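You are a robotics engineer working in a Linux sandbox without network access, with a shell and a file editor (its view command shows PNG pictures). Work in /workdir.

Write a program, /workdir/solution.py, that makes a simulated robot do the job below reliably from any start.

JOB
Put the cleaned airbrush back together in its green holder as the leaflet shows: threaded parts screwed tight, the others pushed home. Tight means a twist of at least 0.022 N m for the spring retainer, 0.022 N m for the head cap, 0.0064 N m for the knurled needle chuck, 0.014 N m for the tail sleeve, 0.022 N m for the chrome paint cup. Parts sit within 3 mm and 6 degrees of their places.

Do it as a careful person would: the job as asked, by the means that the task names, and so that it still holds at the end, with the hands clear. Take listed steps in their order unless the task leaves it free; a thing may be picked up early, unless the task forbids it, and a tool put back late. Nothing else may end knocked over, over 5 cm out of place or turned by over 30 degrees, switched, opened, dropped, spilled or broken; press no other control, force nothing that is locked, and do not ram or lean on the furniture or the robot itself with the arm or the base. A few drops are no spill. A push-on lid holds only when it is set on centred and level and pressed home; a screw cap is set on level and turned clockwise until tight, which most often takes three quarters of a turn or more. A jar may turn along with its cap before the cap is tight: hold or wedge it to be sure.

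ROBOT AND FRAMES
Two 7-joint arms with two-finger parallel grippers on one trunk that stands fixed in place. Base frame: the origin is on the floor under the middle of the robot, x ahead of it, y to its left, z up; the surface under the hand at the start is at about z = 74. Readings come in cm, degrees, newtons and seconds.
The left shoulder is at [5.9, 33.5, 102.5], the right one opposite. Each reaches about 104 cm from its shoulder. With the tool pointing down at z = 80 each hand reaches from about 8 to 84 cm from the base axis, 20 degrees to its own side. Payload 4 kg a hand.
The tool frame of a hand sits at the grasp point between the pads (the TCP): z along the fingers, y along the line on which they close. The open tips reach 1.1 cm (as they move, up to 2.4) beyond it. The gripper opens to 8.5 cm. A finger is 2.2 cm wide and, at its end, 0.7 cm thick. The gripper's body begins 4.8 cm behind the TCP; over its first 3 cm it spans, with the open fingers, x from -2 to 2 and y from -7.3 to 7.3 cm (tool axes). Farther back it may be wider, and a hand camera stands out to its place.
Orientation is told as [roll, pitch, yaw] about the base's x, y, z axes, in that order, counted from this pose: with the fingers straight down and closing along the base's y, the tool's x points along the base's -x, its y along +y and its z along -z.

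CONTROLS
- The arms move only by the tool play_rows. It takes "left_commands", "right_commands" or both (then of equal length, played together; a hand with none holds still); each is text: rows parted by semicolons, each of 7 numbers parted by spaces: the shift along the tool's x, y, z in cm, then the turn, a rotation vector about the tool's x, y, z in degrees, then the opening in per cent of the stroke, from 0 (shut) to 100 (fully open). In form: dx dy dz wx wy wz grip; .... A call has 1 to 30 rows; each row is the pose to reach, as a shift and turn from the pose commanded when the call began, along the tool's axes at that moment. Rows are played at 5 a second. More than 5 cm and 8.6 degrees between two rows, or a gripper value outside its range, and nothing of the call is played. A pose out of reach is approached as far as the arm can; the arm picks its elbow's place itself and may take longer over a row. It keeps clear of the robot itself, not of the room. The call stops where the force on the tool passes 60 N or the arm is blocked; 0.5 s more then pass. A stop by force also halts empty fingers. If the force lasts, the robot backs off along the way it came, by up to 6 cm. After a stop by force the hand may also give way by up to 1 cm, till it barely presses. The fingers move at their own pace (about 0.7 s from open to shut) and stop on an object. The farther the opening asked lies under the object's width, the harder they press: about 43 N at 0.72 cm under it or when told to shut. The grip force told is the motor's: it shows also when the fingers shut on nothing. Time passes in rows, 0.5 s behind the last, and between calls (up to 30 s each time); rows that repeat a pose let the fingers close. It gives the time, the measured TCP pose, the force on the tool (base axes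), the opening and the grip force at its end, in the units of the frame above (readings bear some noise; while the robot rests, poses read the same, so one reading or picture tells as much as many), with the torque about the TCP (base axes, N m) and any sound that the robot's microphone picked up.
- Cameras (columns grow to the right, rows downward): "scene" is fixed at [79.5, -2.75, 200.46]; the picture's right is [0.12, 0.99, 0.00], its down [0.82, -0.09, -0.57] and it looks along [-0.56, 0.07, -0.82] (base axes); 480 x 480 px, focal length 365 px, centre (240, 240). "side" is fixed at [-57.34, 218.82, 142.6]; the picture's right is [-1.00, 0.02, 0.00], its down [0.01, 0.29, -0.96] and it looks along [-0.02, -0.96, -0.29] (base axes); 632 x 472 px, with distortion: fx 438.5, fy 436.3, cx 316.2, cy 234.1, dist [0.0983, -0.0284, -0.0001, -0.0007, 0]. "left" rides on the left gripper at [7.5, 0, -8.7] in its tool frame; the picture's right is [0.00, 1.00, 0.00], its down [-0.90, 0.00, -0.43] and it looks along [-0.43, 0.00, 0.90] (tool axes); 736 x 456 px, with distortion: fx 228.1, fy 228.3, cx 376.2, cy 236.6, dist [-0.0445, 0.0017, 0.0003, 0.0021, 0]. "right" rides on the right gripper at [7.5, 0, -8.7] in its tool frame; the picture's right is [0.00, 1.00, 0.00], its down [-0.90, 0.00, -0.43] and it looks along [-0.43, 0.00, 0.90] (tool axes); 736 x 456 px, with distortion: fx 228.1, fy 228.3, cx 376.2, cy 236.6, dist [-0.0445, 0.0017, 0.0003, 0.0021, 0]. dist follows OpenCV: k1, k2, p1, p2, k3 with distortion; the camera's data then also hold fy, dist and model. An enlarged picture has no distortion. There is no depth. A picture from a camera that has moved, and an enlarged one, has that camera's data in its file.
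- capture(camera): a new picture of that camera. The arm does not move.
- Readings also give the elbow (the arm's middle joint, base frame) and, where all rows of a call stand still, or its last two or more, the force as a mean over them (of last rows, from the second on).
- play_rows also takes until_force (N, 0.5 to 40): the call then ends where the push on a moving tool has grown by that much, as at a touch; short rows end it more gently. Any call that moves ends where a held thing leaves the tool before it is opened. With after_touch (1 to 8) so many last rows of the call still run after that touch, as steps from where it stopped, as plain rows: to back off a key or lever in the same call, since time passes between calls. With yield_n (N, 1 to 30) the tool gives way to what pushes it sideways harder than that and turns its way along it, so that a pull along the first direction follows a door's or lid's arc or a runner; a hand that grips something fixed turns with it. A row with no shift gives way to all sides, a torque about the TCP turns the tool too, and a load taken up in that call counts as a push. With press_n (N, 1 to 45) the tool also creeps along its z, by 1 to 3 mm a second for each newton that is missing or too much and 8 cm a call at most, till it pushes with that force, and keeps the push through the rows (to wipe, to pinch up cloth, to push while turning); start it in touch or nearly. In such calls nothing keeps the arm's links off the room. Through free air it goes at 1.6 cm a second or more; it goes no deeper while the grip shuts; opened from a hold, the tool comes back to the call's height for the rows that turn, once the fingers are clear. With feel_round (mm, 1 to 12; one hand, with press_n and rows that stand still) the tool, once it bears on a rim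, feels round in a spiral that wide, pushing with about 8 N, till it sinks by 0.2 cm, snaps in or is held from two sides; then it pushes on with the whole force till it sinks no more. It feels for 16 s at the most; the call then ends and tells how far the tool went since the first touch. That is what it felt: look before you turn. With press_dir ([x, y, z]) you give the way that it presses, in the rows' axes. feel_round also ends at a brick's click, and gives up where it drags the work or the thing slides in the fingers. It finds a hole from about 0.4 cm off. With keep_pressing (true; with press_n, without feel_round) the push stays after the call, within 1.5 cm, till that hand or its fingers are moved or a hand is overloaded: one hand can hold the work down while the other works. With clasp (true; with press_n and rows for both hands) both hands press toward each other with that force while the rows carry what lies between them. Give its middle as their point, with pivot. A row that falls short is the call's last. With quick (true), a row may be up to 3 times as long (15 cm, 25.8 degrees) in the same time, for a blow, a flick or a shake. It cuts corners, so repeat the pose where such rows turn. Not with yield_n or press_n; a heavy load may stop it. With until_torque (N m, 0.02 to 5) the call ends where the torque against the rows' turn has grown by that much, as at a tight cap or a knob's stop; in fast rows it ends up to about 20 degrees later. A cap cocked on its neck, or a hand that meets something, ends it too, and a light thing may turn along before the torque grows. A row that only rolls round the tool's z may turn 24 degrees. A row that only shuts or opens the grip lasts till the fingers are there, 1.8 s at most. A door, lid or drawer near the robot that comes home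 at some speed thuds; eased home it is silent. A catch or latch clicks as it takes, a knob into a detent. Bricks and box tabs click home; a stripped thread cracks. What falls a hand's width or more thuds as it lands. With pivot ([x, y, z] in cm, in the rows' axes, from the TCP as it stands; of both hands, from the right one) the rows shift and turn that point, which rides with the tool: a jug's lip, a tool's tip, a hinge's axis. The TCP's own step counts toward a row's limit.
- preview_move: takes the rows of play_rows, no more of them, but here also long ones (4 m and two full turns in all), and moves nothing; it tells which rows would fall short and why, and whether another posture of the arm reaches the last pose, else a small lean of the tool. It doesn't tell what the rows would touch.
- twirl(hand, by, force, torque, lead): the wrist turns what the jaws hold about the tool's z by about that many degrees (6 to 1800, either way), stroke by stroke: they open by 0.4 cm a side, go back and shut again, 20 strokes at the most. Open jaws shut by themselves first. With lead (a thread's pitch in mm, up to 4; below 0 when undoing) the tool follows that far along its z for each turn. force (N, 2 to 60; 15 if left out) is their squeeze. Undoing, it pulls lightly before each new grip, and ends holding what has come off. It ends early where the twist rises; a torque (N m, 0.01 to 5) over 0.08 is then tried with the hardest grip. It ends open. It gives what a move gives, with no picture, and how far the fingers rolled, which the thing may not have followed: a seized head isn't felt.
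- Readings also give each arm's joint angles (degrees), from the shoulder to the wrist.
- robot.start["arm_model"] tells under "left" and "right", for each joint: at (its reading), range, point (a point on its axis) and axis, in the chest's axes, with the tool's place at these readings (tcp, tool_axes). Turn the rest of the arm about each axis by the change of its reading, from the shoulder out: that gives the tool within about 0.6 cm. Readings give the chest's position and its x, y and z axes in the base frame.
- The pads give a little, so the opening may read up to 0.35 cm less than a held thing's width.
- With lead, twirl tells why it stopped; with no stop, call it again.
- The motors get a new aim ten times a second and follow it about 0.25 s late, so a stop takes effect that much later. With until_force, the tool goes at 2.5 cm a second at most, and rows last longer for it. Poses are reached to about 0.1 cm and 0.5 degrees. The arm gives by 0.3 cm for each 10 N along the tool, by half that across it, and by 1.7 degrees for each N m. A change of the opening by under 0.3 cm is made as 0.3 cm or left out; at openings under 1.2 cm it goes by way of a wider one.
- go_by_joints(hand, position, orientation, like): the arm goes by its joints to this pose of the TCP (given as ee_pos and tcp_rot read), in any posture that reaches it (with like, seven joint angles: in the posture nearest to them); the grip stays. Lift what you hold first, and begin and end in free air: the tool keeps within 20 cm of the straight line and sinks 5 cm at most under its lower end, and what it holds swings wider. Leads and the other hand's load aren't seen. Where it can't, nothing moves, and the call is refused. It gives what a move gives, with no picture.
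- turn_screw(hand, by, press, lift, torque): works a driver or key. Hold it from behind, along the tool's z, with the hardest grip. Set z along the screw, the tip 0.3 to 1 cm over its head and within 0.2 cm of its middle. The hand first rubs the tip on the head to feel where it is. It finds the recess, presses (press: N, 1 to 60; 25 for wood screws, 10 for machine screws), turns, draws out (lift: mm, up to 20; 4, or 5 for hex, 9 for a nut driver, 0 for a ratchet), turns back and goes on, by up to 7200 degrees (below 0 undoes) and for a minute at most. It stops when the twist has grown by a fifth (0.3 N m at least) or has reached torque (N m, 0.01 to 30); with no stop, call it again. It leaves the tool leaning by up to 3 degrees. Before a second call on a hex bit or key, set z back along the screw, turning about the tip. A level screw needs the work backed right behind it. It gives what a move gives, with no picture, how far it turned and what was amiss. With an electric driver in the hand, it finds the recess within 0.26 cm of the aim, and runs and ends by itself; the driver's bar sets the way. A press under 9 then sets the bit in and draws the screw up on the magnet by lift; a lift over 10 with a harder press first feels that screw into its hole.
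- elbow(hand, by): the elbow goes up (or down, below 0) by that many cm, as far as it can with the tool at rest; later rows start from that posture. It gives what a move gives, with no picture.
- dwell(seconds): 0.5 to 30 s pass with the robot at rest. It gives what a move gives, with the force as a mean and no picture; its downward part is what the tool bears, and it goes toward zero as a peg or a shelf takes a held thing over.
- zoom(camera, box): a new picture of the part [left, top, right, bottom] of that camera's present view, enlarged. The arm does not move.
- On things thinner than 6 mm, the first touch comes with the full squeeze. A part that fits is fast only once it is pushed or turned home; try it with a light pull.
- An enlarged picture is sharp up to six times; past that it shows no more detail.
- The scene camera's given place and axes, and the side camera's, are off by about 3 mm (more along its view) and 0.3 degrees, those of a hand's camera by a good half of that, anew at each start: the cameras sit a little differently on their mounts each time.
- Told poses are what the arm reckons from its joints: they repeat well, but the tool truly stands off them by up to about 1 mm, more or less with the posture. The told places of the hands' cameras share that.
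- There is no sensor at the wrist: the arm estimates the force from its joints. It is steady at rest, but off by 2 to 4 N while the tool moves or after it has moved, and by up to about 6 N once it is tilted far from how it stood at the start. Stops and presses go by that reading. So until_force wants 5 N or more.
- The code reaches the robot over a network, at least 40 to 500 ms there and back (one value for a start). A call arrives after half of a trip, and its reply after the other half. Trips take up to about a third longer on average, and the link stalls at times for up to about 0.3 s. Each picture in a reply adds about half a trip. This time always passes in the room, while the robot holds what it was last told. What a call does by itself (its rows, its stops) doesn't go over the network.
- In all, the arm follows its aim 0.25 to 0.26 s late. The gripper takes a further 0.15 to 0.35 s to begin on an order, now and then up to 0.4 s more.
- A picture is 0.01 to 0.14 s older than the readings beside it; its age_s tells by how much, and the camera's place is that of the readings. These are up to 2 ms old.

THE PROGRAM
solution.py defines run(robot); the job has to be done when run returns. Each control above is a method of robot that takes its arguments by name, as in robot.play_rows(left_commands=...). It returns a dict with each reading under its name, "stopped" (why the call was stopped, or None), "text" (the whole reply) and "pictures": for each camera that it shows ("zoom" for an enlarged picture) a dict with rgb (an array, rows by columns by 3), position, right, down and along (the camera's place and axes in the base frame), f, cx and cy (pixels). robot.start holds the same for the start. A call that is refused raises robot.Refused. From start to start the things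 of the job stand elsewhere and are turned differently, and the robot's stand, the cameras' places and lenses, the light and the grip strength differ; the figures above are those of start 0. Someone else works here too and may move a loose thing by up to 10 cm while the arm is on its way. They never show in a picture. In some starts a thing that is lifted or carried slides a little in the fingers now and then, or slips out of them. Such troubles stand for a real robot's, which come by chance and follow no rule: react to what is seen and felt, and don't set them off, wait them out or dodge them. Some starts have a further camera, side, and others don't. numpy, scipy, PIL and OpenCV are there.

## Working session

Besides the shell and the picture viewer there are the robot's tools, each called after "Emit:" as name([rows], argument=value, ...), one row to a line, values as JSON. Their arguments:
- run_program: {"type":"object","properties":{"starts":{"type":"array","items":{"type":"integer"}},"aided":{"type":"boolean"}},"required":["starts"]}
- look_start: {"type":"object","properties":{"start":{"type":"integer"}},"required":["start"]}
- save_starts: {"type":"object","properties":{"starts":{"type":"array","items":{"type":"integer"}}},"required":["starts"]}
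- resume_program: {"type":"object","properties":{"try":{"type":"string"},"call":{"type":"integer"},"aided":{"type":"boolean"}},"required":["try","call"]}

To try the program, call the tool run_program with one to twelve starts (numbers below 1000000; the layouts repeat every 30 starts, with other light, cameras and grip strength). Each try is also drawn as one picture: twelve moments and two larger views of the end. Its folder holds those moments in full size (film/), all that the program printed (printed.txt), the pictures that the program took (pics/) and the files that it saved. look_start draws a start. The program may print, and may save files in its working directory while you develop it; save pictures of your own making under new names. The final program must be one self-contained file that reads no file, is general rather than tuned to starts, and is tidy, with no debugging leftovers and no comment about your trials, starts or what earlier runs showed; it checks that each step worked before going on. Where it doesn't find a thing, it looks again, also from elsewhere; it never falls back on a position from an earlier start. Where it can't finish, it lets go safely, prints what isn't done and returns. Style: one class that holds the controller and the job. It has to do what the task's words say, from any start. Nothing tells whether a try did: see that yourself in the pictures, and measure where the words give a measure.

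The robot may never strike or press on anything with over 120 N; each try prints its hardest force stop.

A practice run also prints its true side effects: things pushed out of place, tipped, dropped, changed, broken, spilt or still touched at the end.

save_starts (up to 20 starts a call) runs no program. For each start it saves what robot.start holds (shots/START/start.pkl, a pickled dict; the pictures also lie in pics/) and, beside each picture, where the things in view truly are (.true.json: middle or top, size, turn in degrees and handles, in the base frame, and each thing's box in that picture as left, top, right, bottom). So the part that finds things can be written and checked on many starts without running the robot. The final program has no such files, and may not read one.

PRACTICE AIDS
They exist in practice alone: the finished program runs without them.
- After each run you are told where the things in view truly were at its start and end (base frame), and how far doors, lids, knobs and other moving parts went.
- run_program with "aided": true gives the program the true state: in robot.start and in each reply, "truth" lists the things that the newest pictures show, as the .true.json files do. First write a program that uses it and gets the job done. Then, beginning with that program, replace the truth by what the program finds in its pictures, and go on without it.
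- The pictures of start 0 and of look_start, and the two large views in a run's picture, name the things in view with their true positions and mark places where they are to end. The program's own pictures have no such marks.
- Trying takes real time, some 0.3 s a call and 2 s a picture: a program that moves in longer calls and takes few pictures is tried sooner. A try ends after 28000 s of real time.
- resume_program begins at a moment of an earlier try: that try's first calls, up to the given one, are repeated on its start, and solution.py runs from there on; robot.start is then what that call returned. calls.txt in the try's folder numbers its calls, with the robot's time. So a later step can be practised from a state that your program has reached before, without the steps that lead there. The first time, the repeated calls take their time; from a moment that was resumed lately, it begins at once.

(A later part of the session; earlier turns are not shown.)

```bash
cd /workdir; cat src/05_shapes.py src/07_things.py src/40_handling.py
```

```text
# ------------------------------------------------------------------------ shapes
# A model is a list of pieces in a thing's own axes. A turned piece is given by
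# its section, as (height, radius) corners; a block by its middle and its size.

def turned(section, at=(0, 0, 0), along=Z, drawn=True):
    section = np.array(section, float)
    low = section[:, 0].min()
    solid = np.zeros((round(np.ptp(section[:, 0]) * 100) + 3, round(section[:, 1].max() * 100) + 3), np.uint8)
    cv2.fillPoly(solid, [np.round((section - [low, 0])[:, ::-1] * 100 + [0, 1]).astype(np.int32)], 1)
    solid = cv2.erode(solid, np.ones((3, 3), np.uint8), borderType=cv2.BORDER_REPLICATE)
    axes = frame(along, X if abs(along[0]) < 0.9 else Y)
    return dict(section=section, solid=solid, low=low, at=np.array(at, float), axes=axes, drawn=drawn)


def block(at, size, drawn=True):
    return dict(half=np.array(size) / 2, at=np.array(at, float), axes=UPRIGHT, drawn=drawn)


def placed(model, at, axes=UPRIGHT, drawn=True):
    """The model as it stands in a wider frame."""
    return [dict(piece, at=at + axes @ piece["at"], axes=axes @ piece["axes"], drawn=piece["drawn"] and drawn)
            for piece in model]


def inside(piece, points):
    local = (points - piece["at"]) @ piece["axes"]
    if "half" in piece:
        return np.all(np.abs(local) < piece["half"] - 0.015, axis=-1)
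    rows, columns = piece["solid"].shape
    row = np.clip(np.round((local[..., 2] - piece["low"]) * 100 + 1), 0, rows - 1).astype(int)
    column = np.minimum(np.round(np.hypot(local[..., 0], local[..., 1]) * 100), columns - 1).astype(int)
    return piece["solid"][row, column] > 0


def dotted(start, end, spacing):
    count = int(round(np.linalg.norm(end - start) / spacing))
    shares = (np.arange(count)[:, None] + 0.5) / max(count, 1)
    return start + (end - start) * shares, np.tile(end - start, (count, 1))


def piece_edges(piece, eye, spacing):
    """Points on the rims and outlines of a piece, and the ways they run."""
    lines, axes = [], piece["axes"]
    if "half" in piece:
        for k in range(3):
            for signs in ((1, 1, 1), (1, 1, -1), (1, -1, 1), (1, -1, -1)):
                end = piece["half"] * np.roll(signs, k)
                lines.append(dotted(end * np.roll((-1, 1, 1), k), end, spacing))
    else:
        axes = frame(axes[:, 2], eye - piece["at"] + 1e-4)
        aside, _, above = (eye - piece["at"]) @ axes
        section = piece["section"]
        for (h0, r0), (h1, r1) in zip(section, section[1:]):
            cosine = (r0 + (r1 - r0) / (h1 - h0) * (above - h0)) / aside if h1 > h0 else 1
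            for sine in np.sqrt(max(0, 1 - cosine ** 2)) * np.array([-1, 1]) if abs(cosine) < 0.97 else []:
                lines.append(dotted(np.array([r0 * cosine, r0 * sine, h0]), np.array([r1 * cosine, r1 * sine, h1]), spacing))
        for before, (h, r), after in zip(section, section[1:], [*section[2:], section[1]]):
            if r > 0 and angle_between(np.array([h, r]) - before, after - [h, r]) > 42:
                t = np.linspace(0, 2 * np.pi, max(8, int(2 * np.pi * r / spacing)), endpoint=False)
                lines.append((np.c_[r * np.cos(t), r * np.sin(t), np.full_like(t, h)], np.c_[-np.sin(t), np.cos(t), 0 * t]))
    points, ways = (np.concatenate(column) for column in zip(*lines))
    return piece["at"] + points @ axes.T, ways @ axes.T / np.linalg.norm(ways, axis=1, keepdims=True)


def visible_edges(model, eye, spacing):
    edges = [piece_edges(piece, eye, spacing) for piece in model if piece["drawn"]]
    points, ways = (np.concatenate(column) for column in zip(*edges))
    sight = (eye - points) / np.linalg.norm(eye - points, axis=1, keepdims=True)
    probes = points[:, None] + sight[:, None] * np.geomspace(0.04, 12, 44)[:, None]
    seen = ~np.any([inside(piece, probes).any(axis=1) for piece in model], axis=0)
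    return points[seen], ways[seen]


def skin(model, spacing=0.3):
    """Points spread over the outside of a model."""
    eyes = [20 * unit(way) for way in ((1, 0, 0.1), (0, 1, 0.1), (0.1, 0, 1))]
    return np.concatenate([piece_edges(piece, piece["at"] + eye, spacing)[0] for piece in model for eye in eyes])

# ------------------------------------------------------------------------ things
# A part's origin is the middle of its leading end, and its z runs back from there.

SECTIONS = {
    "trigger": [(0, 0), (0, 0.2), (0.75, 0.2), (0.75, 0.36), (1.6, 0.36), (1.6, 0.6), (2.0, 0.6), (2.0, 0)],
    "tube": [(0, 0), (0, 0.44), (0.5, 0.44), (0.5, 0.23), (4.4, 0.23), (4.4, 0.15), (3.4, 0.15), (3.4, 0)],
    "spring": [(0, 0.28), (0, 0.41), (1.4, 0.41), (1.4, 0.28), (0, 0.28)],
    "retainer": [(0, 0.28), (0, 0.46), (0.55, 0.46), (0.55, 0.66), (1.1, 0.66), (1.1, 0.44), (1.6, 0.44), (1.6, 0.28), (0, 0.28)],
    "nozzle": [(0, 0), (0, 0.17), (0.08, 0.225), (0.55, 0.225), (0.55, 0.37), (0.85, 0.37), (0.85, 0.3), (1.8, 0.085), (1.8, 0)],
    "cap": [(0, 0.48), (0, 0.66), (0.95, 0.66), (1.85, 0.46), (2.3, 0.46), (2.3, 0.35), (1.3, 0.35), (0, 0.48)],
    "needle": [(0, 0), (0, 0.02), (1.2, 0.07), (11.9, 0.07), (11.9, 0)],
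    "chuck": [(0, 0.26), (0, 0.44), (0.7, 0.44), (1.2, 0.33), (1.2, 0.11), (0.7, 0.11), (0.7, 0.26), (0, 0.26)],
    "tail": [(0, 0.48), (0, 0.66), (2.0, 0.66), (5.35, 0.41), (5.7, 0.2), (5.7, 0), (3, 0), (3, 0.48), (0, 0.48)],
    "cup": [(0, 0.36), (0, 0.54), (0.7, 0.54), (1.88, 1.31), (3.4, 1.31), (3.4, 1.21), (1.88, 1.21), (0.7, 0.36), (0, 0.36)],
    "lid": [(0, 0), (0, 1.15), (0.55, 1.15), (0.55, 1.4), (0.8, 1.4), (0.95, 0.6), (1.8, 0.6), (1.8, 0)],
}
PARTS = {name: [turned(section)] for name, section in SECTIONS.items()}
COIL_PITCH = 0.29

# On the board: where a part stands (from the board's middle and top), and its stand's radii and height.
STANDS = {
    "trigger": ((-9.5, -11.5, 1.2), 0.5, 0.25, 1.8),
    "tube": ((-2.5, -11.5, 0), 0.88, 0.48, 1.2),
    "spring": ((4.5, -11.5, 1.4), 0.46, 0.2, 1.4),
    "retainer": ((-9.5, -18.5, 1.15), 0.7, 0.5, 1.72),
    "chuck": ((-2.5, -18.5, 1.6), 0.44, 0.2, 1.6),
    "tail": ((4.5, -18.5, 0), 0, 0, 0),
    "needle": ((-2.5, -25.4, 0), 0.5, 0.11, 4.5),
    "nozzle": ((-6.0, 11.5, 1.45), 0.41, 0.25, 2.0),
    "cap": ((2.0, 11.5, 1.2), 0.65, 0.3, 1.2),
}

# On the barrel, in the leaflet's order: where a part ends up, the way it stands out, and how far it goes in.
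SEATS = {
    "trigger": (0.25 * Z, Z, 0.65),
    "tube": (-0.4 * Y, -Y, 2.6),
    "spring": (-2.35 * Y, -Y, 2.45),
    "retainer": (-2.45 * Y, -Y, 2.35),
    "nozzle": (4.05 * Y, Y, 0.55),
    "cap": (4.0 * Y, Y, 1.85),
    "needle": (5.6 * Y, -Y, 10.4),
    "chuck": (-4.15 * Y, -Y, 2.15),
    "tail": (-3.55 * Y, -Y, 2.75),
    "cup": (2.15 * Y + 0.8 * Z, Z, 0.5),
    "lid": (2.15 * Y + 3.65 * Z, Z, 0.55),
}

# The rearmost place of the airbrush that is stout enough to show well.
TUBE_END = np.array([0.0, -4.8, 0.0])

# The twist that the threaded parts get (N m): well over what counts as tight.
TWISTS = {"retainer": 0.04, "cap": 0.04, "chuck": 0.014, "tail": 0.028, "cup": 0.04}

# How near to its leading end the finger tips come on a part held from behind, and how far
# from that end the pads reach on a part held by its front.
GRIPS = {
    "trigger": (1.1, 1.0), "tube": (3.2, 2.9), "spring": (0.8, 0.6), "retainer": (0.65, 0.5),
    "nozzle": (0.45, 0.35), "cap": (0.48, 0.4), "needle": (10.9, 5.0), "chuck": (0.25, 0.3),
    "tail": (0.7, 0.65), "cup": (1.9, 0.65), "lid": (0.95, 0.9),
}
FIRST_NEEDLE_GRIP = 6.8

# How far from upright a loose part may come to rest.
RESTING_TILTS = dict.fromkeys(SECTIONS, (0, 90, 180)) | dict(
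    trigger=(76, 180), tube=(0, 93), nozzle=(0, 76, 104), needle=(90,), tail=(0, 92), cup=(0, 69, 94, 180), lid=(0, 18, 40, 65, 90, 128, 155, 180))


def length_of(name):
    return max(height for height, _ in SECTIONS[name])


def girth(name, low, high):
    """A part's greatest width between two heights."""
    solid = PARTS[name][0]["solid"][max(0, int(low * 100)):int(high * 100)]
    return (np.flatnonzero(solid.any(axis=0)).max() + 1) / 50


def ring(outer, inner, height, at=(0, 0, 0)):
    return turned([(0, inner), (0, outer), (height, outer), (height, inner), (0, inner)], at)


def stand_of(name):
    """A part's stand, in the part's axes."""
    place, outer, inner, height = STANDS[name]
    return [ring(outer, inner, height, (0, 0, -place[2]))] if height else []


# The barrel's origin is where its stem meets its axis; y points to its front and z up.
BARREL = [
    turned([(-3.0, 0.54), (-3.0, 0.65), (3.0, 0.65), (4.0, 0.58), (4.0, 0.435), (4.52, 0.435), (4.6, 0.39), (4.6, 0.305),
            (4.0, 0.305), (4.0, 0), (-1, 0), (-1, 0.54), (-3.0, 0.54)], along=Y),
    turned([(0.4, 0), (0.4, 0.5), (2.4, 0.5), (2.6, 0.42), (3.4, 0.42), (3.4, 0)], along=-Z),
    turned([(0.4, 0), (0.4, 0.42), (0.9, 0.42), (0.9, 0.25), (0.4, 0.25)]),
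    turned([(0.4, 0), (0.4, 0.42), (0.8, 0.42), (0.8, 0.33), (1.3, 0.33), (1.3, 0.2), (0.4, 0.2)], at=(0, 2.15, 0)),
]

# The holder's origin is under its socket, on what it stands on; its axes are those of the barrel in it.
FOOT_SIZE = np.array([7.5, 10.9, 1.46])
HOLDER = [
    block(FOOT_SIZE * Z / 2, FOOT_SIZE),
    turned([(1.6, 0.73), (1.6, 1.0), (5.56, 1.0), (5.56, 0.73), (1.6, 0.73)]),
    *(block((0, y, 3.96), (1.0, 0.56, 4.72)) for y in (-1.93, 2.82)),
    *(block((0, y, 6.42), (2.08, 0.56, 0.2)) for y in (-1.93, 2.82)),
    *(block((x, y, 6.9), (0.3, 0.56, 0.76)) for y in (-1.93, 2.82) for x in (-0.89, 0.89)),
]
BARREL_HEIGHT = 7.15

MODELS = dict(PARTS, barrel=BARREL, holder=HOLDER)

# The least agreement of a model with the pictures that counts as seeing the thing.
CLEAR = dict.fromkeys(PARTS, 0.42) | dict(barrel=0.36, holder=0.42)

# The board's origin is the middle of its top; x points away from the robot and y along it.
MAT_MIDDLE, MAT_SIZE = np.array([-1.93, -3.35, 0]), np.array([21.8, 52.7, 0.002])
BOARD_SIZE = np.array([28.0, 72.0])
LABEL_MIDDLE, LABEL_SIZE = np.array([-12.7, 29.8]), np.array([2.2, 10.6])
FIXTURES = [ring(1.0, 0.58, 0.3, (-6, 19, 0)), ring(1.5, 1.22, 1.06, (2, 19, 0)),
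            *(piece for name in STANDS for piece in placed(stand_of(name), np.array(STANDS[name][0])))]

# Places on the board: where the barrel goes into the holder, and where level hands reach both its ends.
# There the holder stands a little askew, which keeps the right wrist off the stands.
LOADING_PLACES, WORK_PLACE, WORK_SKEW = [(7.0, 0.0), (-8.5, 0.0)], (-11.7, 9.0), -4.0
PARKING = [(5, 27), (0, 31), (9, 32), (10, 24), (6, -31), (11, -25)]
SPARE_PLACES = [(2, 0), (8, 3), (8, -4), (-4, 0)]
LEAFLET_FOOT, LEAFLET_LEAN = 15.5, 0.6


def pad_faces(width):
    """The sides of the finger pads that face the hand's camera, in the tool's axes."""
    return [block((1.1, side * (width / 2 + 0.415), tip_reach(width) - 2.045), (0.002, 0.51, 3.41)) for side in (-1, 1)]


def fingers(width):
    """The fingers, as far as they hide other things, in the tool's axes."""
    tip = tip_reach(width)
    return [block((0, side * (width / 2 + y), tip - z), size, drawn=False) for side in (-1, 1)
            for y, z, size in ((0.34, 2.45, (2.3, 0.8, 4.9)), (1.0, 4.0, (2.0, 1.0, 6.0)), (2.0, 6.0, (3.2, 2.5, 4.0)))]


# The hand behind its fingers: the knuckles, the body with the camera, and the wrist.
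HAND_BODY = [block((0, 0, -6.4), (4.0, 14.0, 3.2)), block((2.05, 0, -10.0), (14.9, 7.5, 5.0)), block((0, 0, -20), (8.0, 8.0, 16.0))]
BODY_CORNERS = np.concatenate([piece["at"] + lattice(np.diag(piece["half"]), (1, 1, 1)) for piece in HAND_BODY])

    # ------------------------------------------------------------------ handling
    # A grip is a pose of the tool together with the width that the fingers meet there.

    def obstacles(self, hand, without):
        other = OTHER[hand]
        near = self.steadying == other or self.held(other) == without
        hand_there = placed(fingers(self.width(other)) + HAND_BODY, *self.pose(other)) if near else []
        return skin(self.scenery(without) + hand_there, 0.4)

    def room(self, obstacles, place, axes, opening):
        """How far a hand at this pose stays from things, from what they stand on and from the leaflet."""
        local = (obstacles - place) @ axes
        gaps = [np.linalg.norm(np.maximum(np.abs(local - piece["at"]) - piece["half"], 0), axis=1).min()
                for piece in fingers(opening) + HAND_BODY]
        corners = place + BODY_CORNERS @ axes.T
        u, _, height = self.board_place(corners).T
        return min(*gaps, (corners[:, 2] - self.ground(corners)).min(), (LEAFLET_FOOT + LEAFLET_LEAN * height - u).min())

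    @staticmethod
    def opening_for(width):
        return min(STROKE, max(1.5, width + 1.1))

    def best_grip(self, hands, name, grips, then=lambda hand, place, axes: 0):
        """The hand and the grip with the most room and the easiest postures; then gives the cost of what follows."""
        options = []
        for hand in hands:
            obstacles = self.obstacles(hand, name)
            for grip in grips:
                place, axes, width = grip
                room = min(self.room(obstacles, place - axes[:, 2] * back, axes, self.opening_for(width)) for back in (0, 2, 4))
                if room > 0.15:
                    cost = self.best_posture(hand, place, axes)[0] + self.best_posture(hand, self.over(hand, place, axes), axes)[0]
                    cost += 6 * max(0, 1.2 - room) + (1 + axes[2, 2]) * 10
                    if cost < np.inf:
                        options.append((cost + then(hand, place, axes), hand, grip))
        cost, hand, grip = min(options, key=lambda option: option[0], default=(np.inf, None, None))
        return (hand, grip) if cost < np.inf else (None, None)

    def stands_up(self, name):
        return angle_between(self.loose[name][1][:, 2], Z) < 45

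    def grips_from_behind(self, name, height):
        at, axes = self.loose[name]
        back, width = axes[:, 2], girth(name, height + 0.15, height + 5)
        return [(at + back * (height + tip_reach(width)), turn(back, spin) @ frame(-back, -X), width) for spin in range(0, 360, 15)]

    def grips_across(self, name, reach):
        """Grips from above on a part that lies, with the pads reaching that far from its leading end."""
        at, axes = self.loose[name]
        back, width = axes[:, 2], girth(name, reach - 2.2, reach)
        end = at + back * reach
        if back[2] < -0.85:
            return [(end - back * tip_reach(width), turn(back, spin) @ frame(back, -X), width) for spin in range(0, 360, 15)]
        side, grips = unit(np.cross(Z, back)), []
        for lean in (0, -15, 15, -30, 30):
            z = turn(side, lean) @ -Z
            x = frame(z, back)[:, 0]
            tip = end - 1.1 * x + 0.9 * z
            corners = tip + lattice(np.array([1.1 * x, (self.opening_for(width) / 2 + 0.7) * side]), (1, 1))
            tip += z * max(0, (self.ground(corners) - 0.15 + min(0.2, width / 5) - corners[:, 2]).max()) / z[2]
            if abs(z @ back) < 0.65 and (tip - end + 0.3 * back) @ z > min(0.35, 0.45 * width):
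                grips += [(tip - z * tip_reach(width), frame(z, sign * x), width) for sign in (1, -1)]
        return grips

    def look_round(self, hand, point, swing=38, times=6):
        """Two pictures of a point, with the hand rolled to either side."""
        axes, views = self.aim[hand][1], []
        rolled = SIDE[hand] * self.joints(hand)[6]
        middle = np.clip(rolled, swing - 160, 160 - swing) - rolled
        for roll in (middle - swing, middle + swing):
            self.move(hand, axes=axes @ turn(Z, roll), rest=2)
            views.append(self.look(hand, point, times))
        self.move(hand, axes=axes)
        return views

    def locate(self, name, views, near=None, closely=False):
        """Renews a thing's pose from close views (the needle's near a point); it counts as lost if they don't show it."""
        at, axes = self.loose[name]
        views = self.among(views, at, self.scenery(name))
        if name in ("holder", "barrel"):
            shifts, turns = [X, Y, 0.35 * Z], [4 * Z]
        elif self.on_stand(name):
            shifts, turns = [0.8 * X, 0.8 * Y, 0.35 * Z], []
        else:
            shifts, turns = [0.8 * X, 0.8 * Y, 0.6 * Z], across(axes[:, 2], 14)
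            views = self.without_borders(views)
        tool = views[0]["tools"][views[0]["hand"]][1]
        if closely:
            shifts, turns = 0.3 * tool.T[:2], []
        if name == "needle":
            views = [dict(view, near=(near, 3.0)) for view in views]
            shifts, turns = (shifts[1:] if closely else across(axes[:, 2], 0.8)), np.array(turns) / 5
        at, axes, score = self.fit(views, self.model(name), at, axes, shifts, turns)
        if score < CLEAR[name] * (0.7 if closely else 1):
            self.give_up_place(name, f"the {name} is not where it was")
        if name in PARTS and angle_between(axes[:, 2], Z) < 5:
            at, axes = at + (axes[:, 2] - Z) * length_of(name) / 2, UPRIGHT
        self.loose[name] = at, axes

    def close_in(self, hand, name, grip, grips):
        """Looks at a thing from two sides, puts the open fingers round it and looks again. Gives the grip's width."""
        place, axes, width = grip
        tips = place + axes[:, 2] * tip_reach(width)
        outside = skin(placed(self.model(name), *self.loose[name]))
        hover = place - axes[:, 2] * (((tips - outside) @ axes[:, 2]).max() + 2.0)
        self.reach(hand, hover - axes[:, 2] * 5 * (axes[2, 2] > -0.5), axes)
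        self.move(hand, hover, opening=self.opening_for(width), step=1.5)
        middle = tips if name == "needle" else (outside.min(axis=0) + outside.max(axis=0)) / 2
        times = 6 if name in PARTS else 3
        self.locate(name, self.look_round(hand, middle, times=times), tips)

        def renewed():
            return min(grips(), key=lambda option: np.linalg.norm(option[1] - axes), default=grip)

        place, axes, width = renewed()
        self.move(hand, place + axes[:, 2] * ((hover - place) @ axes[:, 2]), axes, rest=1)
        if self.move(hand, place, step=0.5, until_force=12):
            del self.loose[name]
            raise Trouble(f"the fingers meet something at the {name}")
        self.settle(hand, place, within=0.1)
        self.locate(name, [self.look(hand, middle, times)], tips, closely=True)
        place, axes, width = renewed()
        self.settle(hand, place, axes)
        if width < 0.5 and axes[2, 2] < -0.8 and not self.stands_up(name) and not self.hand_with(name):
            self.shift(hand, -0.5 * Z, step=0.04, until_force=5)
            self.shift(hand, 0.05 * Z, rest=1)
        return width

    def squeeze(self, hand, name, width):
        self.move(hand, opening=0, rest=2)
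        found = self.width(hand)
        if not 0.8 * width - 0.03 < found < width + 0.15:
            self.set_opening(hand, self.opening_for(width))
            raise (Trouble if found > 0.05 else Missed)(f"the fingers meet {found:.2f} cm on the {name}, not {width:.2f}")

    def grasp(self, hand, name, grip, grips):
        self.release_barrel(hand)
        self.squeeze(hand, name, self.close_in(hand, name, grip, grips))
        at, axes = within(self.pose(hand), self.loose.pop(name))
        self.holding[hand] = name, (at * [1, name == "barrel", 1], axes), self.width(hand)

    def lift(self, hand, height, step=0.3):
        self.shift(hand, height * Z, step=step, rest=1)

    def let_go(self, hand, back):
        """Opens the fingers and draws the hand back along itself."""
        self.set_opening(hand, self.opening_for(self.width(hand)))
        self.holding[hand] = None
        self.shift(hand, -back * self.aim[hand][1][:, 2], step=0.8)

    def swing_to(self, hand, place, degrees=0.0):
        """Carries a thing level to a place, turning it about the upright by that much."""
        start, axes = self.aim[hand]
        count = int(max(np.linalg.norm(place - start) / 1.2, abs(degrees) / 6)) + 1
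        shares = np.arange(1, count + 1) / count
        self.play(hand, [(start + (place - start) * share, turn(Z, degrees * share) @ axes) for share in shares])

    def moved_to(self, name, pose, spot, degrees=0.0):
        """A thing's pose once it is turned that far about the upright and rests with its middle at a spot of the board."""
        axes = turn(Z, degrees) @ pose[1]
        points = skin(MODELS[name]) @ axes.T
        middle = (points.min(axis=0) + points.max(axis=0)) / 2
        return self.on_board(*spot) - [*middle[:2], points[:, 2].min()], axes

    def free_spots(self, name, spots):
        others = self.board_place(skin(self.scenery(name)))[:, :2]
        return [spot for spot in spots if np.linalg.norm(others - spot, axis=1).min() > 4.5]

    def carry(self, name, grips, spots, degrees=lambda axes: 0.0):
        """Moves a thing to the first of these spots that one hand reaches; degrees gives its turn from its axes."""
        for spot in spots:
            def then(hand, place, axes):
                pose = self.loose[name]
                end = joined(self.moved_to(name, pose, spot, degrees(pose[1])), within(pose, (place, axes)))
                return self.best_posture(hand, *end)[0] + abs(heading(end[1][:, 0]) - heading(axes[:, 0])) / 60

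            hand, grip = self.best_grip([hand for hand in HANDS if not self.held(hand)], name, grips(), then)
            if hand:
                break
        else:
            self.give_up_place(name, f"no hand can move the {name}")
        self.step_aside(OTHER[hand])
        self.grasp(hand, name, grip, grips)
        self.put_down(hand, spot, degrees(self.held_pose(hand)[1]))

    def put_down(self, hand, spot, degrees=0.0):
        """Takes what a hand holds across the board and then along it, just clear of things, and sets it down."""
        name, (start, axes), pose = self.held(hand), self.aim[hand], self.held_pose(hand)
        goal = self.moved_to(name, pose, spot, degrees)
        end, end_axes = joined(goal, undone(self.holding[hand][1]))
        turning = heading(end_axes[:, 0]) - heading(axes[:, 0]) if degrees else 0
        corner = self.on_board(self.board_place(end)[0], self.board_place(start)[1])[:2]
        path = np.r_[np.linspace(start[:2], corner, 20), np.linspace(corner, end[:2], 20)]
        others = skin(self.scenery(name))
        near = spatial.distance.cdist(others[:, :2], path).min(axis=1) < np.where(name == "holder", 4.3, 5.5)
        near |= np.linalg.norm(others[:, :2] - corner, axis=1) < 7.2
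        height = max(start[2], end[2] + others[near, 2].max(initial=BOARD_TOP) - BOARD_TOP + 1.0)
        self.lift(hand, height - start[2])
        self.swing_to(hand, np.r_[corner, height])
        self.swing_to(hand, np.r_[corner, height], turning)
        self.swing_to(hand, np.r_[end[:2], height])
        self.move(hand, end + 0.6 * Z, step=0.6, rest=1)
        self.move(hand, end - 0.3 * Z, step=0.1, until_force=7)
        self.loose[name] = np.r_[self.held_pose(hand)[0][:2], goal[0][2]], goal[1]
        self.let_go(hand, 7 if name == "holder" else 4)

    def put_elsewhere(self, name, spots):
        def grips():
            if self.stands_up(name):
                return self.grips_from_behind(name, GRIPS[name][0])
            return self.grips_across(name, 3.6 if name == "cup" else GRIPS[name][1])

        self.carry(name, grips, self.free_spots(name, spots))

    @staticmethod
    def passing_height(name, held, width):
        """How near to a part's leading end other fingers come while these hold it by its front."""
        pad = lattice(np.array([1.1 * X, 2 * Z]), (11, 20)) + (tip_reach(width) - 2) * Z
        local = (pad - held[0]) @ held[1]
        covered = local[np.hypot(local[:, 0], local[:, 1]) < 1.15, 2].max()
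        return max(FIRST_NEEDLE_GRIP if name == "needle" else GRIPS[name][0], covered + 0.1)

    def passing(self, giver, name, held, width):
        """The best way to hold a part out for the other hand: its cost and the giver's pose."""
        taker, options = OTHER[giver], []
        back, height = SIDE[taker] * Y, self.passing_height(name, held, width)
        obstacles, level = skin(self.scenery(name), 0.4), frame(-back, Z)
        for u, above in ((-2, 15), (5, 15), (-2, 20)):
            at = self.on_board(u, 0, above)
            take = at + back * (height + 2.4)
            if min(self.room(obstacles, take + back * step, level, 3) for step in (0, 8)) < 2.2:
                continue
            for roll in range(0, 360, 30):
                give = joined((at, turn(back, roll) @ frame(back, Z)), undone(held))
                if give[1][2, 2] > 0.1 or (cost := self.best_posture(giver, *give)[0]) == np.inf:
                    continue
                body = skin(placed(HAND_BODY, *give), 0.4)
                rooms = [self.room(body, take + back * step, level @ turn(Z, swing), 3) for step, swing in ((0, 0), (2.5, -40), (2.5, 40))]
                if min(*rooms, self.room(obstacles, *give, 3)) > 1.0:
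                    options.append((cost + self.best_posture(taker, take, level, 40)[0] + above / 4 + 10 * height, give))
        return min(options, key=lambda option: option[0], default=(np.inf, None))

    def hand_over(self, giver):
        """Holds a part out by its front, and the other hand takes it from behind."""
        taker, name = OTHER[giver], self.held(giver)
        cost, give = self.passing(giver, *self.holding[giver])
        if cost == np.inf:
            raise Trouble(f"the hands can't pass the {name}")
        self.step_aside(taker)
        self.reach(giver, *give)
        self.loose[name] = self.held_pose(giver)
        height = self.passing_height(*self.holding[giver])

        def grips():
            place, axes, width = self.grips_from_behind(name, height)[0]
            return [(place, frame(axes[:, 2], Z), width)]

        self.grasp(taker, name, grips()[0], grips)
        self.let_go(giver, 4)
        self.shift(taker, 4 * SIDE[taker] * Y, step=1.0)
        self.step_aside(giver)

    def pick_up(self, name, hands):
        """Lifts a part: from behind with one of these hands if it stands, else by its front with the other one."""
        if self.stands_up(name):
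            pickers = hands

            def grips():
                return self.grips_from_behind(name, FIRST_NEEDLE_GRIP if name == "needle" else GRIPS[name][0])
        else:
            pickers = [OTHER[hand] for hand in hands]

            def grips():
                return self.grips_across(name, GRIPS[name][1])

        def then(hand, place, axes):
            held = within((place, axes), self.loose[name])
            return 0 if abs(held[1][2, 2]) > 0.9 else self.passing(hand, name, held, grips()[0][2])[0]

        hand, grip = self.best_grip(pickers, name, grips(), then)
        if not hand:
            self.put_elsewhere(name, SPARE_PLACES)
            raise Trouble(f"the {name} had to be moved first")
        other = OTHER[hand]
        if self.steadying != other or not self.on_stand(name) or np.linalg.norm((self.aim[other][0] - grip[0])[:2]) < 22:
            self.step_aside(other)
        self.grasp(hand, name, grip, grips)
        self.lift(hand, 5.5 if name == "needle" else 2.0, 0.25)
        return hand

    def take(self, name, hands):
        """Gets a part into one of these hands, held from behind. Gives that hand."""
        hand = self.hand_with(name) or self.pick_up(name, hands)
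        if self.holding[hand][1][1][2, 2] < -0.8:
            return hand
        self.hand_over(hand)
        return OTHER[hand]
```

```bash
cd /workdir; cat src/20_vision.py src/30_survey.py
```

```text
    @staticmethod
    def edge_map(view, blur):
        """How clear an edge is at each pixel, and which way it runs (as a doubled angle)."""
        if blur not in view["edges"]:
            picture = cv2.GaussianBlur(np.sqrt(view["rgb"].astype(np.float32) + 30) * 22, (0, 0), blur)
            gx, gy = (cv2.Sobel(picture, cv2.CV_32F, *order, scale=1 / 8) for order in ((1, 0), (0, 1)))
            xx, xy, yy = (gx * gx).sum(axis=2), (gx * gy).sum(axis=2), (gy * gy).sum(axis=2)
            energy = xx + yy
            floor = 6 * np.quantile(energy[::4, ::4], 0.3) + 0.5 / blur ** 2
            scale = 0.5 * energy + cv2.GaussianBlur(energy, (0, 0), 1.5 * blur) * 0.8 + floor
            edges = np.dstack([(xx - yy) / scale, 2 * xy / scale])
            for line in view.get("known lines", []):
                along = line[-1] - line[0]
                angle = 2 * np.arctan2(along[0], -along[1])
                strip = cv2.polylines(np.zeros(scale.shape, np.uint8), [np.round(line).astype(np.int32)], False, 1,
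                                      int(4 * blur + view["focal"][0] / 100))
                edges[(strip > 0) & (edges @ [np.cos(angle), np.sin(angle)] > 0.9 * np.linalg.norm(edges, axis=2))] = 0
            view["edges"][blur] = edges
        return view["edges"][blur]

    def coils_filled(self, view, at, axes, any_way):
        """A view of the spring's side, with the gaps between its coils filled so that it has an outline."""
        if not 50 < angle_between(view["place"] - at, axes[:, 2]) < 130:
            return view
        pitch = self.project(view, at + COIL_PITCH * axes[:, 2]) - self.project(view, at)
        ways = np.eye(2) if any_way else [unit(pitch)]
        half = int(np.linalg.norm(pitch) / 2) + 1
        places = np.stack(np.meshgrid(*[np.arange(-half, half + 1)] * 2), axis=-1)
        brush = (np.linalg.norm(places, axis=-1) <= half) & (any_way | (np.abs(places @ [ways[0][1], -ways[0][0]]) < 0.8))
        picture = cv2.GaussianBlur(view["rgb"].astype(np.float32), (0, 0), 1.2)
        slopes = np.stack([cv2.Sobel(picture, -1, *order) for order in ((1, 0), (0, 1))], axis=-1) @ np.transpose(ways)
        solid = np.minimum(2 * np.linalg.norm(slopes, axis=(2, 3)), 255).astype(np.uint8)
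        for step in (cv2.MORPH_CLOSE, cv2.MORPH_OPEN):
            solid = cv2.morphologyEx(solid, step, brush.astype(np.uint8))
        return dict(view, rgb=np.dstack([solid] * 3), edges={})

    def drawing(self, view, model, pixels):
        """The model's edges that a view should show: points, and their doubled angles in the picture.

        The view may name things that hide the model, and the part of it that counts.
        """
        middle = np.mean([piece["at"] for piece in model if piece["drawn"]], axis=0)
        spacing = pixels * np.linalg.norm(middle - view["place"]) / view["focal"][0]
        points, ways = visible_edges(model + view["hiding"], view["place"], spacing)
        spots = self.project(view, points)
        runs = self.project(view, points + 0.01 * ways) - spots
        lengths = np.linalg.norm(runs, axis=1)
        within = np.all((spots > 0) & (spots < view["rgb"].shape[1::-1]), axis=1) & (lengths > 1e-6)
        if "near" in view:
            within &= np.linalg.norm(points - view["near"][0], axis=1) < view["near"][1]
        angles = 2 * np.arctan2(runs[within, 0], -runs[within, 1])
        spots, lengths = spots[within], lengths[within] * spacing / 0.01
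        crowding = np.exp(-spatial.distance.cdist(spots, spots, "sqeuclidean") / pixels ** 2) @ lengths
        weights = lengths / np.maximum(crowding, 1.77 * pixels)
        return points[within], np.c_[np.cos(angles), np.sin(angles)] * weights[:, None] / max(weights.sum(), 1e-6)

    def agreement(self, view, spots, angles, blur):
        """How well the picture's edges agree with drawn ones: near 1 at best, about 0 by chance."""
        if not len(angles):
            return np.zeros(spots.shape[:-2])
        flat = spots.reshape(-1, len(angles), 2).astype(np.float32)
        found = np.concatenate([cv2.remap(self.edge_map(view, blur), flat[k:k + 20000], None, cv2.INTER_LINEAR)
                                for k in range(0, len(flat), 20000)])
        return (found.reshape(len(flat), -1) @ angles.ravel().astype(np.float32)).reshape(spots.shape[:-2])

    def sweep(self, views, model, at, shifts, blur):
        """The model's agreement with the views at each of these small shifts from where it stands."""
        total = np.zeros(len(shifts))
        for view in views:
            points, angles = self.drawing(view, model, 3 * blur)
            moves = (self.project(view, at + shifts) - self.project(view, at)) / blur
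            low = np.floor(moves.min(axis=0))
            grid = np.stack(np.meshgrid(*(np.arange(a, b + 2) for a, b in zip(low, moves.max(axis=0)))), axis=-1)
            spots = self.project(view, points).astype(np.float32) + (grid[:, :, None] * blur).astype(np.float32)
            total += ndimage.map_coordinates(self.agreement(view, spots, angles, blur), (moves - low).T[::-1], order=1)
        return total / len(views)

    def fit(self, views, model, at, axes, shifts, turns=(), guesses=None):
        """Finds a model near a pose. Gives its place, its axes and how well it agrees with the views.

        shifts are the ways in which it may stand off, each as long as it may be off; turns are
        rotation vectors about its middle, likewise. Guessed poses take the place of the turns' steps.
        """
        shifts, turns = np.reshape(shifts, (-1, 3)), np.reshape(turns, (-1, 3))
        if model is PARTS["spring"]:
            views = [self.coils_filled(view, at, axes, any_way=bool(guesses)) for view in views]
        outside = skin([piece for piece in model if piece["drawn"]], 0.1)
        middle = (outside.min(axis=0) + outside.max(axis=0)) / 2
        model, size = placed(model, -middle), np.linalg.norm(outside - middle, axis=1).max()
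        pixel = min(np.linalg.norm(at - view["place"]) / view["focal"][0] for view in views)
        spans = np.r_[np.linalg.norm(shifts, axis=1), np.radians(np.linalg.norm(turns, axis=1)) * size] / pixel
        for blur in (2.0, 3.0, 4.5, 7.0, 10.0):
            counts = np.ceil(spans / blur / np.r_[[1.2] * len(shifts), [3.0] * len(turns)])
            steps = 2 * counts + 1
            if np.prod(steps[:len(shifts)]) < 60000 and (blur * pixel > 0.14 if guesses else np.prod(steps[len(shifts):]) < 60):
                break
        offsets, options = lattice(shifts, counts[:len(shifts)]), []
        poses = [(place + turned_axes @ middle, turned_axes) for place, turned_axes in guesses or []]
        for place, tried in poses or [(at + axes @ middle, spun(step) @ axes) for step in lattice(turns, counts[len(shifts):])]:
            scores = self.sweep(views, placed(model, place, tried), place, offsets, blur)
            options.append((place + offsets[scores.argmax()], tried, scores.max()))
        moves = np.r_[np.c_[shifts, 0 * shifts], np.c_[0 * turns, turns]] / spans[:, None]
        options = sorted(options, key=lambda option: -option[2])[:3]
        at, axes, _ = max((self.polish(views, model, *option[:2], moves, blur) for option in options), key=lambda option: option[2])
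        if len(views) > 1:
            at, views = self.reconcile(views, model, at, axes, shifts)
        if blur > 5:
            at, axes, _ = self.polish(views, model, at, axes, moves, 3.0)
        at, axes, score = self.polish(views, model, at, axes, moves, 2.0)
        at, axes, _ = self.polish(views, model, at, axes, moves, 1.2)
        return at - axes @ middle, axes, score

    def reconcile(self, views, model, at, axes, shifts):
        """Told poses are a little off, each in its own way. Gives the place that suits all views best,
        and the views moved so that each shows the model there."""
        offs, weights = [], []
        for view in views:
            found, _, score = self.fit([view], model, at, axes, across(at - view["place"], 0.16))
            c, s = self.drawing(view, placed(model, found, axes), 6)[1].sum(axis=0)
            plane = frame(at - view["place"], view["axes"][:, 0])[:, :2]
            offs.append(found - at)
            weights.append(plane @ [[1 + c, s], [s, 1 - c]] @ plane.T * max(score, 0.01) ** 2)
        ways = shifts / np.linalg.norm(shifts, axis=1, keepdims=True)
        pull = sum(weight @ off for weight, off in zip(weights, offs))
        shift = np.linalg.solve(ways @ sum(weights) @ ways.T + 0.003 * np.eye(len(ways)), ways @ pull) @ ways
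        return at + shift, [dict(view, place=view["place"] + shift - off) for view, off in zip(views, offs)]

    def polish(self, views, model, at, axes, moves, blur):
        """Climbs to the best agreement nearby; moves are shifts and turns of about a pixel."""
        drawings = [self.drawing(view, placed(model, at, axes), 2 * blur) for view in views]

        def mismatch(amounts):
            move = amounts @ moves
            scores = [self.agreement(view, self.project(view, at + move[:3] + (points - at) @ spun(move[3:]).T), angles, blur)
                      for view, (points, angles) in zip(views, drawings)]
            return 0.0005 * (amounts @ amounts) / blur ** 2 - np.mean(scores)

        simplex = np.r_[np.zeros((1, len(moves))), np.eye(len(moves)) * blur]
        best = optimize.minimize(mismatch, simplex[0], method="Nelder-Mead",
                                 options=dict(initial_simplex=simplex, xatol=0.1, fatol=1e-4))
        move = best.x @ moves
        return at + move[:3], spun(move[3:]) @ axes, -best.fun

    def calibrate(self, hand):
        """Learns how a hand's camera sits on its mount from where it shows the finger pads, if it shows them clearly."""
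        self.mount[hand] = np.zeros(6)
        self.move(hand, opening=2.2, rest=2)
        place, axes = self.pose(hand)
        view = dict(self.look(hand, place + axes @ [1.1, 0, 0.3]), hiding=[])
        pads, sight = pad_faces(self.width(hand)), unit(place - view["place"])
        at = max((self.fit([view], pads, place + depth * sight, axes, across(sight, 0.6)) for depth in np.linspace(-0.7, 0.7, 11)),
                 key=lambda found: found[2])[0]
        at, seen, score = self.fit([view], pads, at, axes, 0.05 * axes.T, 0.2 * axes.T[::2])
        camera, camera_axes = view["told"]
        back = axes @ seen.T
        slant = Rotation.from_matrix(camera_axes.T @ back @ camera_axes).as_rotvec(degrees=True)
        if score < 0.8 or np.linalg.norm(slant) > 0.8:
            return False
        self.mount[hand] = np.r_[camera_axes.T @ (place + back @ (camera - at) - camera), slant]
        return True

    # ----------------------------------------------------------- finding things

    def on_board(self, u, v, height=0.0):
        origin, axes = self.board
        return origin + np.stack(np.broadcast_arrays(u, v, height), axis=-1) @ axes.T

    def board_place(self, point):
        origin, axes = self.board
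        return (point - origin) @ axes

    def ground(self, points):
        """The height of what lies under these points: the holder's foot, the board or the table."""
        height = np.where(np.all(np.abs(self.board_place(points)[..., :2]) < BOARD_SIZE / 2, axis=-1), BOARD_TOP, TABLE_TOP)
        if "holder" not in self.loose:
            return height
        at, axes = self.loose["holder"]
        return np.where(np.all(np.abs((points - at) @ axes)[..., :2] < FOOT_SIZE[:2] / 2, axis=-1), BOARD_TOP + FOOT_SIZE[2], height)

    def flattened(self, view, points):
        """The colours that a view shows at a grid of points; black where it shows none."""
        return cv2.remap(view["rgb"], self.project(view, points).astype(np.float32), None, cv2.INTER_LINEAR).astype(np.float32)

    def find_mat(self, views):
        """The board's rough pose, from the blue mat on it."""
        xs, ys = np.meshgrid(np.arange(15, 85, 0.25), np.arange(-65, 65, 0.25))
        points = np.stack([xs, ys, np.full_like(xs, BOARD_TOP)], axis=-1)
        plans = [self.flattened(view, points) for view in views]
        blue = np.any([plan[..., 2] - plan[..., 0] > 0.05 * plan.sum(axis=-1) + 6 for plan in plans], axis=0)
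        patches, count = ndimage.label(ndimage.binary_opening(blue, iterations=3))
        if not count:
            return None
        mat = points[patches == np.bincount(patches.ravel())[1:].argmax() + 1]
        middle, size, angle = cv2.minAreaRect(mat[:, :2].astype(np.float32))
        if np.abs(sorted(size) - MAT_SIZE[:2]).max() > 2.5:
            return None
        axes = turn(Z, (angle + 90 * (size[0] > size[1]) + 90) % 180 - 90)
        return np.r_[middle, BOARD_TOP] - axes @ MAT_MIDDLE, axes

    def find_board(self):
        for ahead in (36, 48, 28):
            for hand in HANDS:
                self.travel(hand, [ahead, 24 * SIDE[hand], 104], TOOL_DOWN)
            self.board = self.find_mat([self.look(hand) for hand in HANDS])
            if self.board:
                break
        else:
            raise Trouble("the board is not to be seen")
        self.loose = {name: (self.on_board(*STANDS[name][0]), UPRIGHT) for name in STANDS}

    def calibrate_cameras(self):
        for hand in HANDS:
            for u, v in ((-9, 15), (-12, 19), (-7, 22)):
                self.travel(hand, self.on_board(u, v * SIDE[hand], 21), TOOL_DOWN)
                if self.calibrate(hand):
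                    break
            else:
                raise Trouble(f"the {hand} camera doesn't show its fingers clearly")

    def step_aside(self, hand, aside=40):
        place = self.on_board(0, aside * SIDE[hand], 31)
        if np.linalg.norm(self.aim[hand][0] - place) > 1:
            self.release_barrel(hand)
            self.reach(hand, place, TOOL_DOWN)

    def overview(self, aside):
        """A picture of each half of the board, from which the board's own pose is renewed."""
        for hand in sorted(HANDS, key=lambda hand: SIDE[hand] * self.board_place(self.aim[hand][0])[1]):
            self.step_aside(hand, aside)
        views = [self.look(hand, self.on_board(-5, (aside - 2) * SIDE[hand]), 2.0) for hand in HANDS]
        model = FIXTURES + [block(MAT_MIDDLE, MAT_SIZE)]
        at, axes, score = self.fit([dict(view, hiding=[]) for view in views], model, *self.board, [2 * X, 2 * Y], [2 * Z])
        if score > 0.25:
            for name in self.loose:
                if self.on_stand(name):
                    self.loose[name] = at + axes @ STANDS[name][0], UPRIGHT
            self.board = at, axes
        if self.table_edge is None:
            edge = np.r_[self.on_board(-20, 0)[:2], TABLE_TOP]
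            self.table_edge = self.fit(views, [block((0, 0, 0), (0.002, 70, 0.002))], edge, UPRIGHT, [3.5 * X])[0][0]
        return views

    def give_up_place(self, name, trouble):
        """Forgets where a thing was taken to be, and ends the step."""
        self.refuted.append((name, skin(placed(MODELS[name], *self.loose.pop(name))).mean(axis=0)))
        raise Trouble(trouble)

    def on_stand(self, name):
        return name in STANDS and np.linalg.norm(self.board_place(self.loose[name][0]) - STANDS[name][0]) < 0.8

    def seat(self, name, short=0.0):
        """A part's pose on the barrel, that far short of its seat, in the barrel's axes."""
        at, out, _ = SEATS[name]
        return at + out * short, frame(out, X)

    def airbrush(self, without=None):
        """The barrel with the parts that are on it."""
        return BARREL + [piece for name, short in self.short.items() if name != without
                         for piece in placed(PARTS[name], *self.seat(name, short))]

    def model(self, name):
        if name == "holder" and self.barrel:
            return HOLDER + placed(self.airbrush(), BARREL_HEIGHT * Z)
        return MODELS[name]

    def scenery(self, without=None):
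        """The pieces of everything whose place is known, as things that hide others."""
        pieces = placed(FIXTURES, *self.board, False)
        for name, pose in self.loose.items():
            if name != without:
                pieces += placed(self.model(name), *pose, False)
        return pieces

    def among(self, views, point, pieces):
        """The views, with those of the pieces that stand near a point hiding what is behind them."""
        near = [dict(piece, drawn=False) for piece in pieces if np.linalg.norm(piece["at"] - point) < 11]
        return [dict(view, hiding=view["hiding"] + near) for view in views]

    def without_borders(self, views):
        """The views, with the straight borders of the mat, the board and the table left out of account."""
        lines = [np.array([[self.table_edge, y, TABLE_TOP] for y in (-60, 60)])]
        for middle, size in ((MAT_MIDDLE[:2], MAT_SIZE[:2]), (0, BOARD_SIZE)):
            corners = self.on_board(*(middle + size / 2 * [(1, 1), (1, -1), (-1, -1), (-1, 1), (1, 1)]).T)
            lines += [corners[k:k + 2] for k in range(4)]
        marked = []
        for view in views:
            seen = [dotted(*line, 0.5)[0] for line in lines]
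            seen = [self.project(view, points[(points - view["place"]) @ view["axes"][:, 2] > 5]) for points in seen]
            marked.append({**view, "edges": {}, "known lines": [line for line in seen if len(line) > 1]})
        return marked

    def oddness(self, view, points, regions, free, known):
        """How far the colour at each free point of a grid is from that of its bare region, where no known thing hides it."""
        plan = np.log(cv2.GaussianBlur(self.flattened(view, points), (0, 0), 0.7) + 20)
        covered = np.zeros(view["rgb"].shape, np.uint8)
        for piece in known:
            cv2.fillPoly(covered, [cv2.convexHull(np.round(self.project(view, skin([piece], 0.15))).astype(np.int32))], (1, 1, 1))
        covered[[0, -1]] = covered[:, [0, -1]] = 1
        free = free & (self.flattened(dict(view, rgb=1 - cv2.dilate(covered, np.ones((7, 7), np.uint8))), points)[..., 0] > 0)
        odd = np.full(free.shape, np.inf)
        for region in (region for region in regions if np.any(region & free)):
            plain = np.median(plan[region & free], axis=0)
            bare = (region & free & (np.linalg.norm(plan - plain, axis=-1) < 0.45))[..., None].astype(np.float32)
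            shade = cv2.GaussianBlur((plan - plain) * bare, (0, 0), 15) / (cv2.GaussianBlur(bare, (0, 0), 15)[..., None] + 0.02)
            near = ndimage.binary_dilation(region, iterations=3)
            odd[near] = np.minimum(odd, np.linalg.norm(plan - plain - shade, axis=-1))[near]
        return np.clip(odd - 0.2, 0, 0.4) / 0.4 * free

    def odd_spots(self, view, hand, size):
        """Places on a hand's half where something of about this size stands out, with how plainly it does."""
        places = np.stack(np.meshgrid(np.arange(-21, 15.5, 0.2), np.arange(-5, 39, 0.2) * SIDE[hand], indexing="ij"), axis=-1)
        points, known = self.on_board(places[..., 0], places[..., 1]), self.scenery()
        mat = np.all(np.abs(places - MAT_MIDDLE[:2]) < MAT_SIZE[:2] / 2, axis=-1)
        board = np.all(np.abs(places) < BOARD_SIZE / 2, axis=-1)
        free = np.any(np.abs(places - LABEL_MIDDLE) > LABEL_SIZE / 2, axis=-1) & (points[..., 0] > self.table_edge + 0.9)
        foot = ndimage.binary_erosion(self.ground(points) > BOARD_TOP, iterations=3)
        on_foot = [piece for piece in known if not np.array_equal(piece.get("half"), FOOT_SIZE / 2)]
        spots = []
        for level, *surface in ((points, (mat, board & ~mat, ~board), free, known), (points + FOOT_SIZE * Z, [foot], foot, on_foot)):
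            strength = cv2.GaussianBlur(self.oddness(view, level, *surface), (0, 0), max(1.5, size * 1.4))
            peaks = (strength == ndimage.maximum_filter(strength, int(6 * size) + 3)) & (strength > 0.1)
            spots += [(strength[k], level[k], hand, view["place"]) for k in map(tuple, np.argwhere(peaks))]
        return spots

    def resting_poses(self, name, spot, eye):
        """The ways in which a thing may lie so that it shows at this spot, in groups that look alike."""
        if name == "holder":
            groups = [[turn(Z, yaw + half) for yaw in range(0, 180, 6)] for half in (0, 180)]
        elif name == "barrel":
            groups = [[turn(Z, yaw) @ turn(Y, side) for yaw in range(0, 360, 8)] for side in (90, -90)]
        else:
            groups = [[turn(Z, yaw) @ turn(Y, tilt) for yaw in np.arange(0, 360, 16 / (np.sin(np.radians(tilt)) + 0.01))]
                      for tilt in RESTING_TILTS[name]]
        outside = skin(MODELS[name])

        def resting(axes):
            points = outside @ axes.T
            middle = (points.min(axis=0) + points.max(axis=0)) / 2 if name != "holder" else 1.6 * Z
            height = self.ground(spot) + middle[2] - points[:, 2].min()
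            return spot + (eye - spot) * (height - spot[2]) / (eye - spot)[2] - middle, axes

        return [[resting(axes) for axes in group] for group in groups]

    def may_rest(self, name, at, axes):
        """How well a thing may rest at this pose: not at all within others, less where it was looked for in vain."""
        points = at + skin(MODELS[name]) @ axes.T
        sunk = np.any([inside(piece, points) for piece in self.scenery()], axis=0) | (points[:, 2] < self.ground(points) - 0.2)
        doubts = sum(other == name and np.linalg.norm(points.mean(axis=0) - place) < 2 for other, place in self.refuted)
        return (sunk.mean() < 0.25) * 0.75 ** doubts

    def recognise(self, names, spot, hand, eye):
        """Enlarges a spot in both hands' cameras. Gives the likeliest of these things there, its pose and its score."""
        big = names[0] in ("holder", "barrel", "needle")
        views = [self.look(h, spot + Z, 4 if big else 6) for h in (hand, OTHER[hand])]
        near, far = self.without_borders(self.among(views, spot, self.scenery()))
        reach = 3.5 if big else 2.2
        turns = [8 * Z] if big else [10 * X, 10 * Y, 10 * Z]
        options = []
        for name in names:
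            for guesses in self.resting_poses(name, spot, eye):
                at, axes, score = self.fit([near], self.model(name), *guesses[0], [reach * X, reach * Y], turns, guesses)
                check = self.fit([far], self.model(name), at, axes, [0.5 * X, Y])[2]
                options.append((name, (at, axes), (score + check) / 2 * self.may_rest(name, at, axes)))
        return max(options, key=lambda option: option[2])

    def search(self, views, names, size):
        """Enlarges the spots that stand out most till these things are beyond doubt; else takes the likeliest."""
        tried, likeliest = [], {name: (CLEAR[name], None) for name in names}
        while (wanted := [name for name in names if name not in self.loose]) and len(tried) < 8:
            spots = [spot for hand, view in zip(HANDS, views) for spot in self.odd_spots(view, hand, size)
                     if all(np.linalg.norm(spot[1] - other) > 1.5 for other in tried)]
            if not spots:
                break
            _, spot, hand, eye = max(spots, key=lambda spot: spot[0])
            tried.append(spot)
            name, pose, score = self.recognise(wanted, spot, hand, eye)
            if score > likeliest[name][0]:
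                likeliest[name] = score, pose
            if score > CLEAR[name] + 0.15:
                self.loose[name] = pose
        self.loose.update({name: pose for name, (_, pose) in likeliest.items() if pose})

    def find(self, *names):
        """Looks all over the board for things whose place isn't known, from elsewhere too if need be."""
        for name in names:
            self.loose.pop(name, None)
        kinds = (["holder"], 11), (["barrel"], 3), (["needle"], 1), (["cup", "lid", "tail", "tube"], 2.5), (list(PARTS), 1.2)
        for aside in (17, 25, 12):
            views = self.overview(aside)
            for kind, size in kinds:
                self.search(views, [name for name in kind if name in names and name not in self.loose], size)
            if all(name in self.loose for name in names):
                return
        raise Trouble("not to be found: " + ", ".join(name for name in names if name not in self.loose))
```

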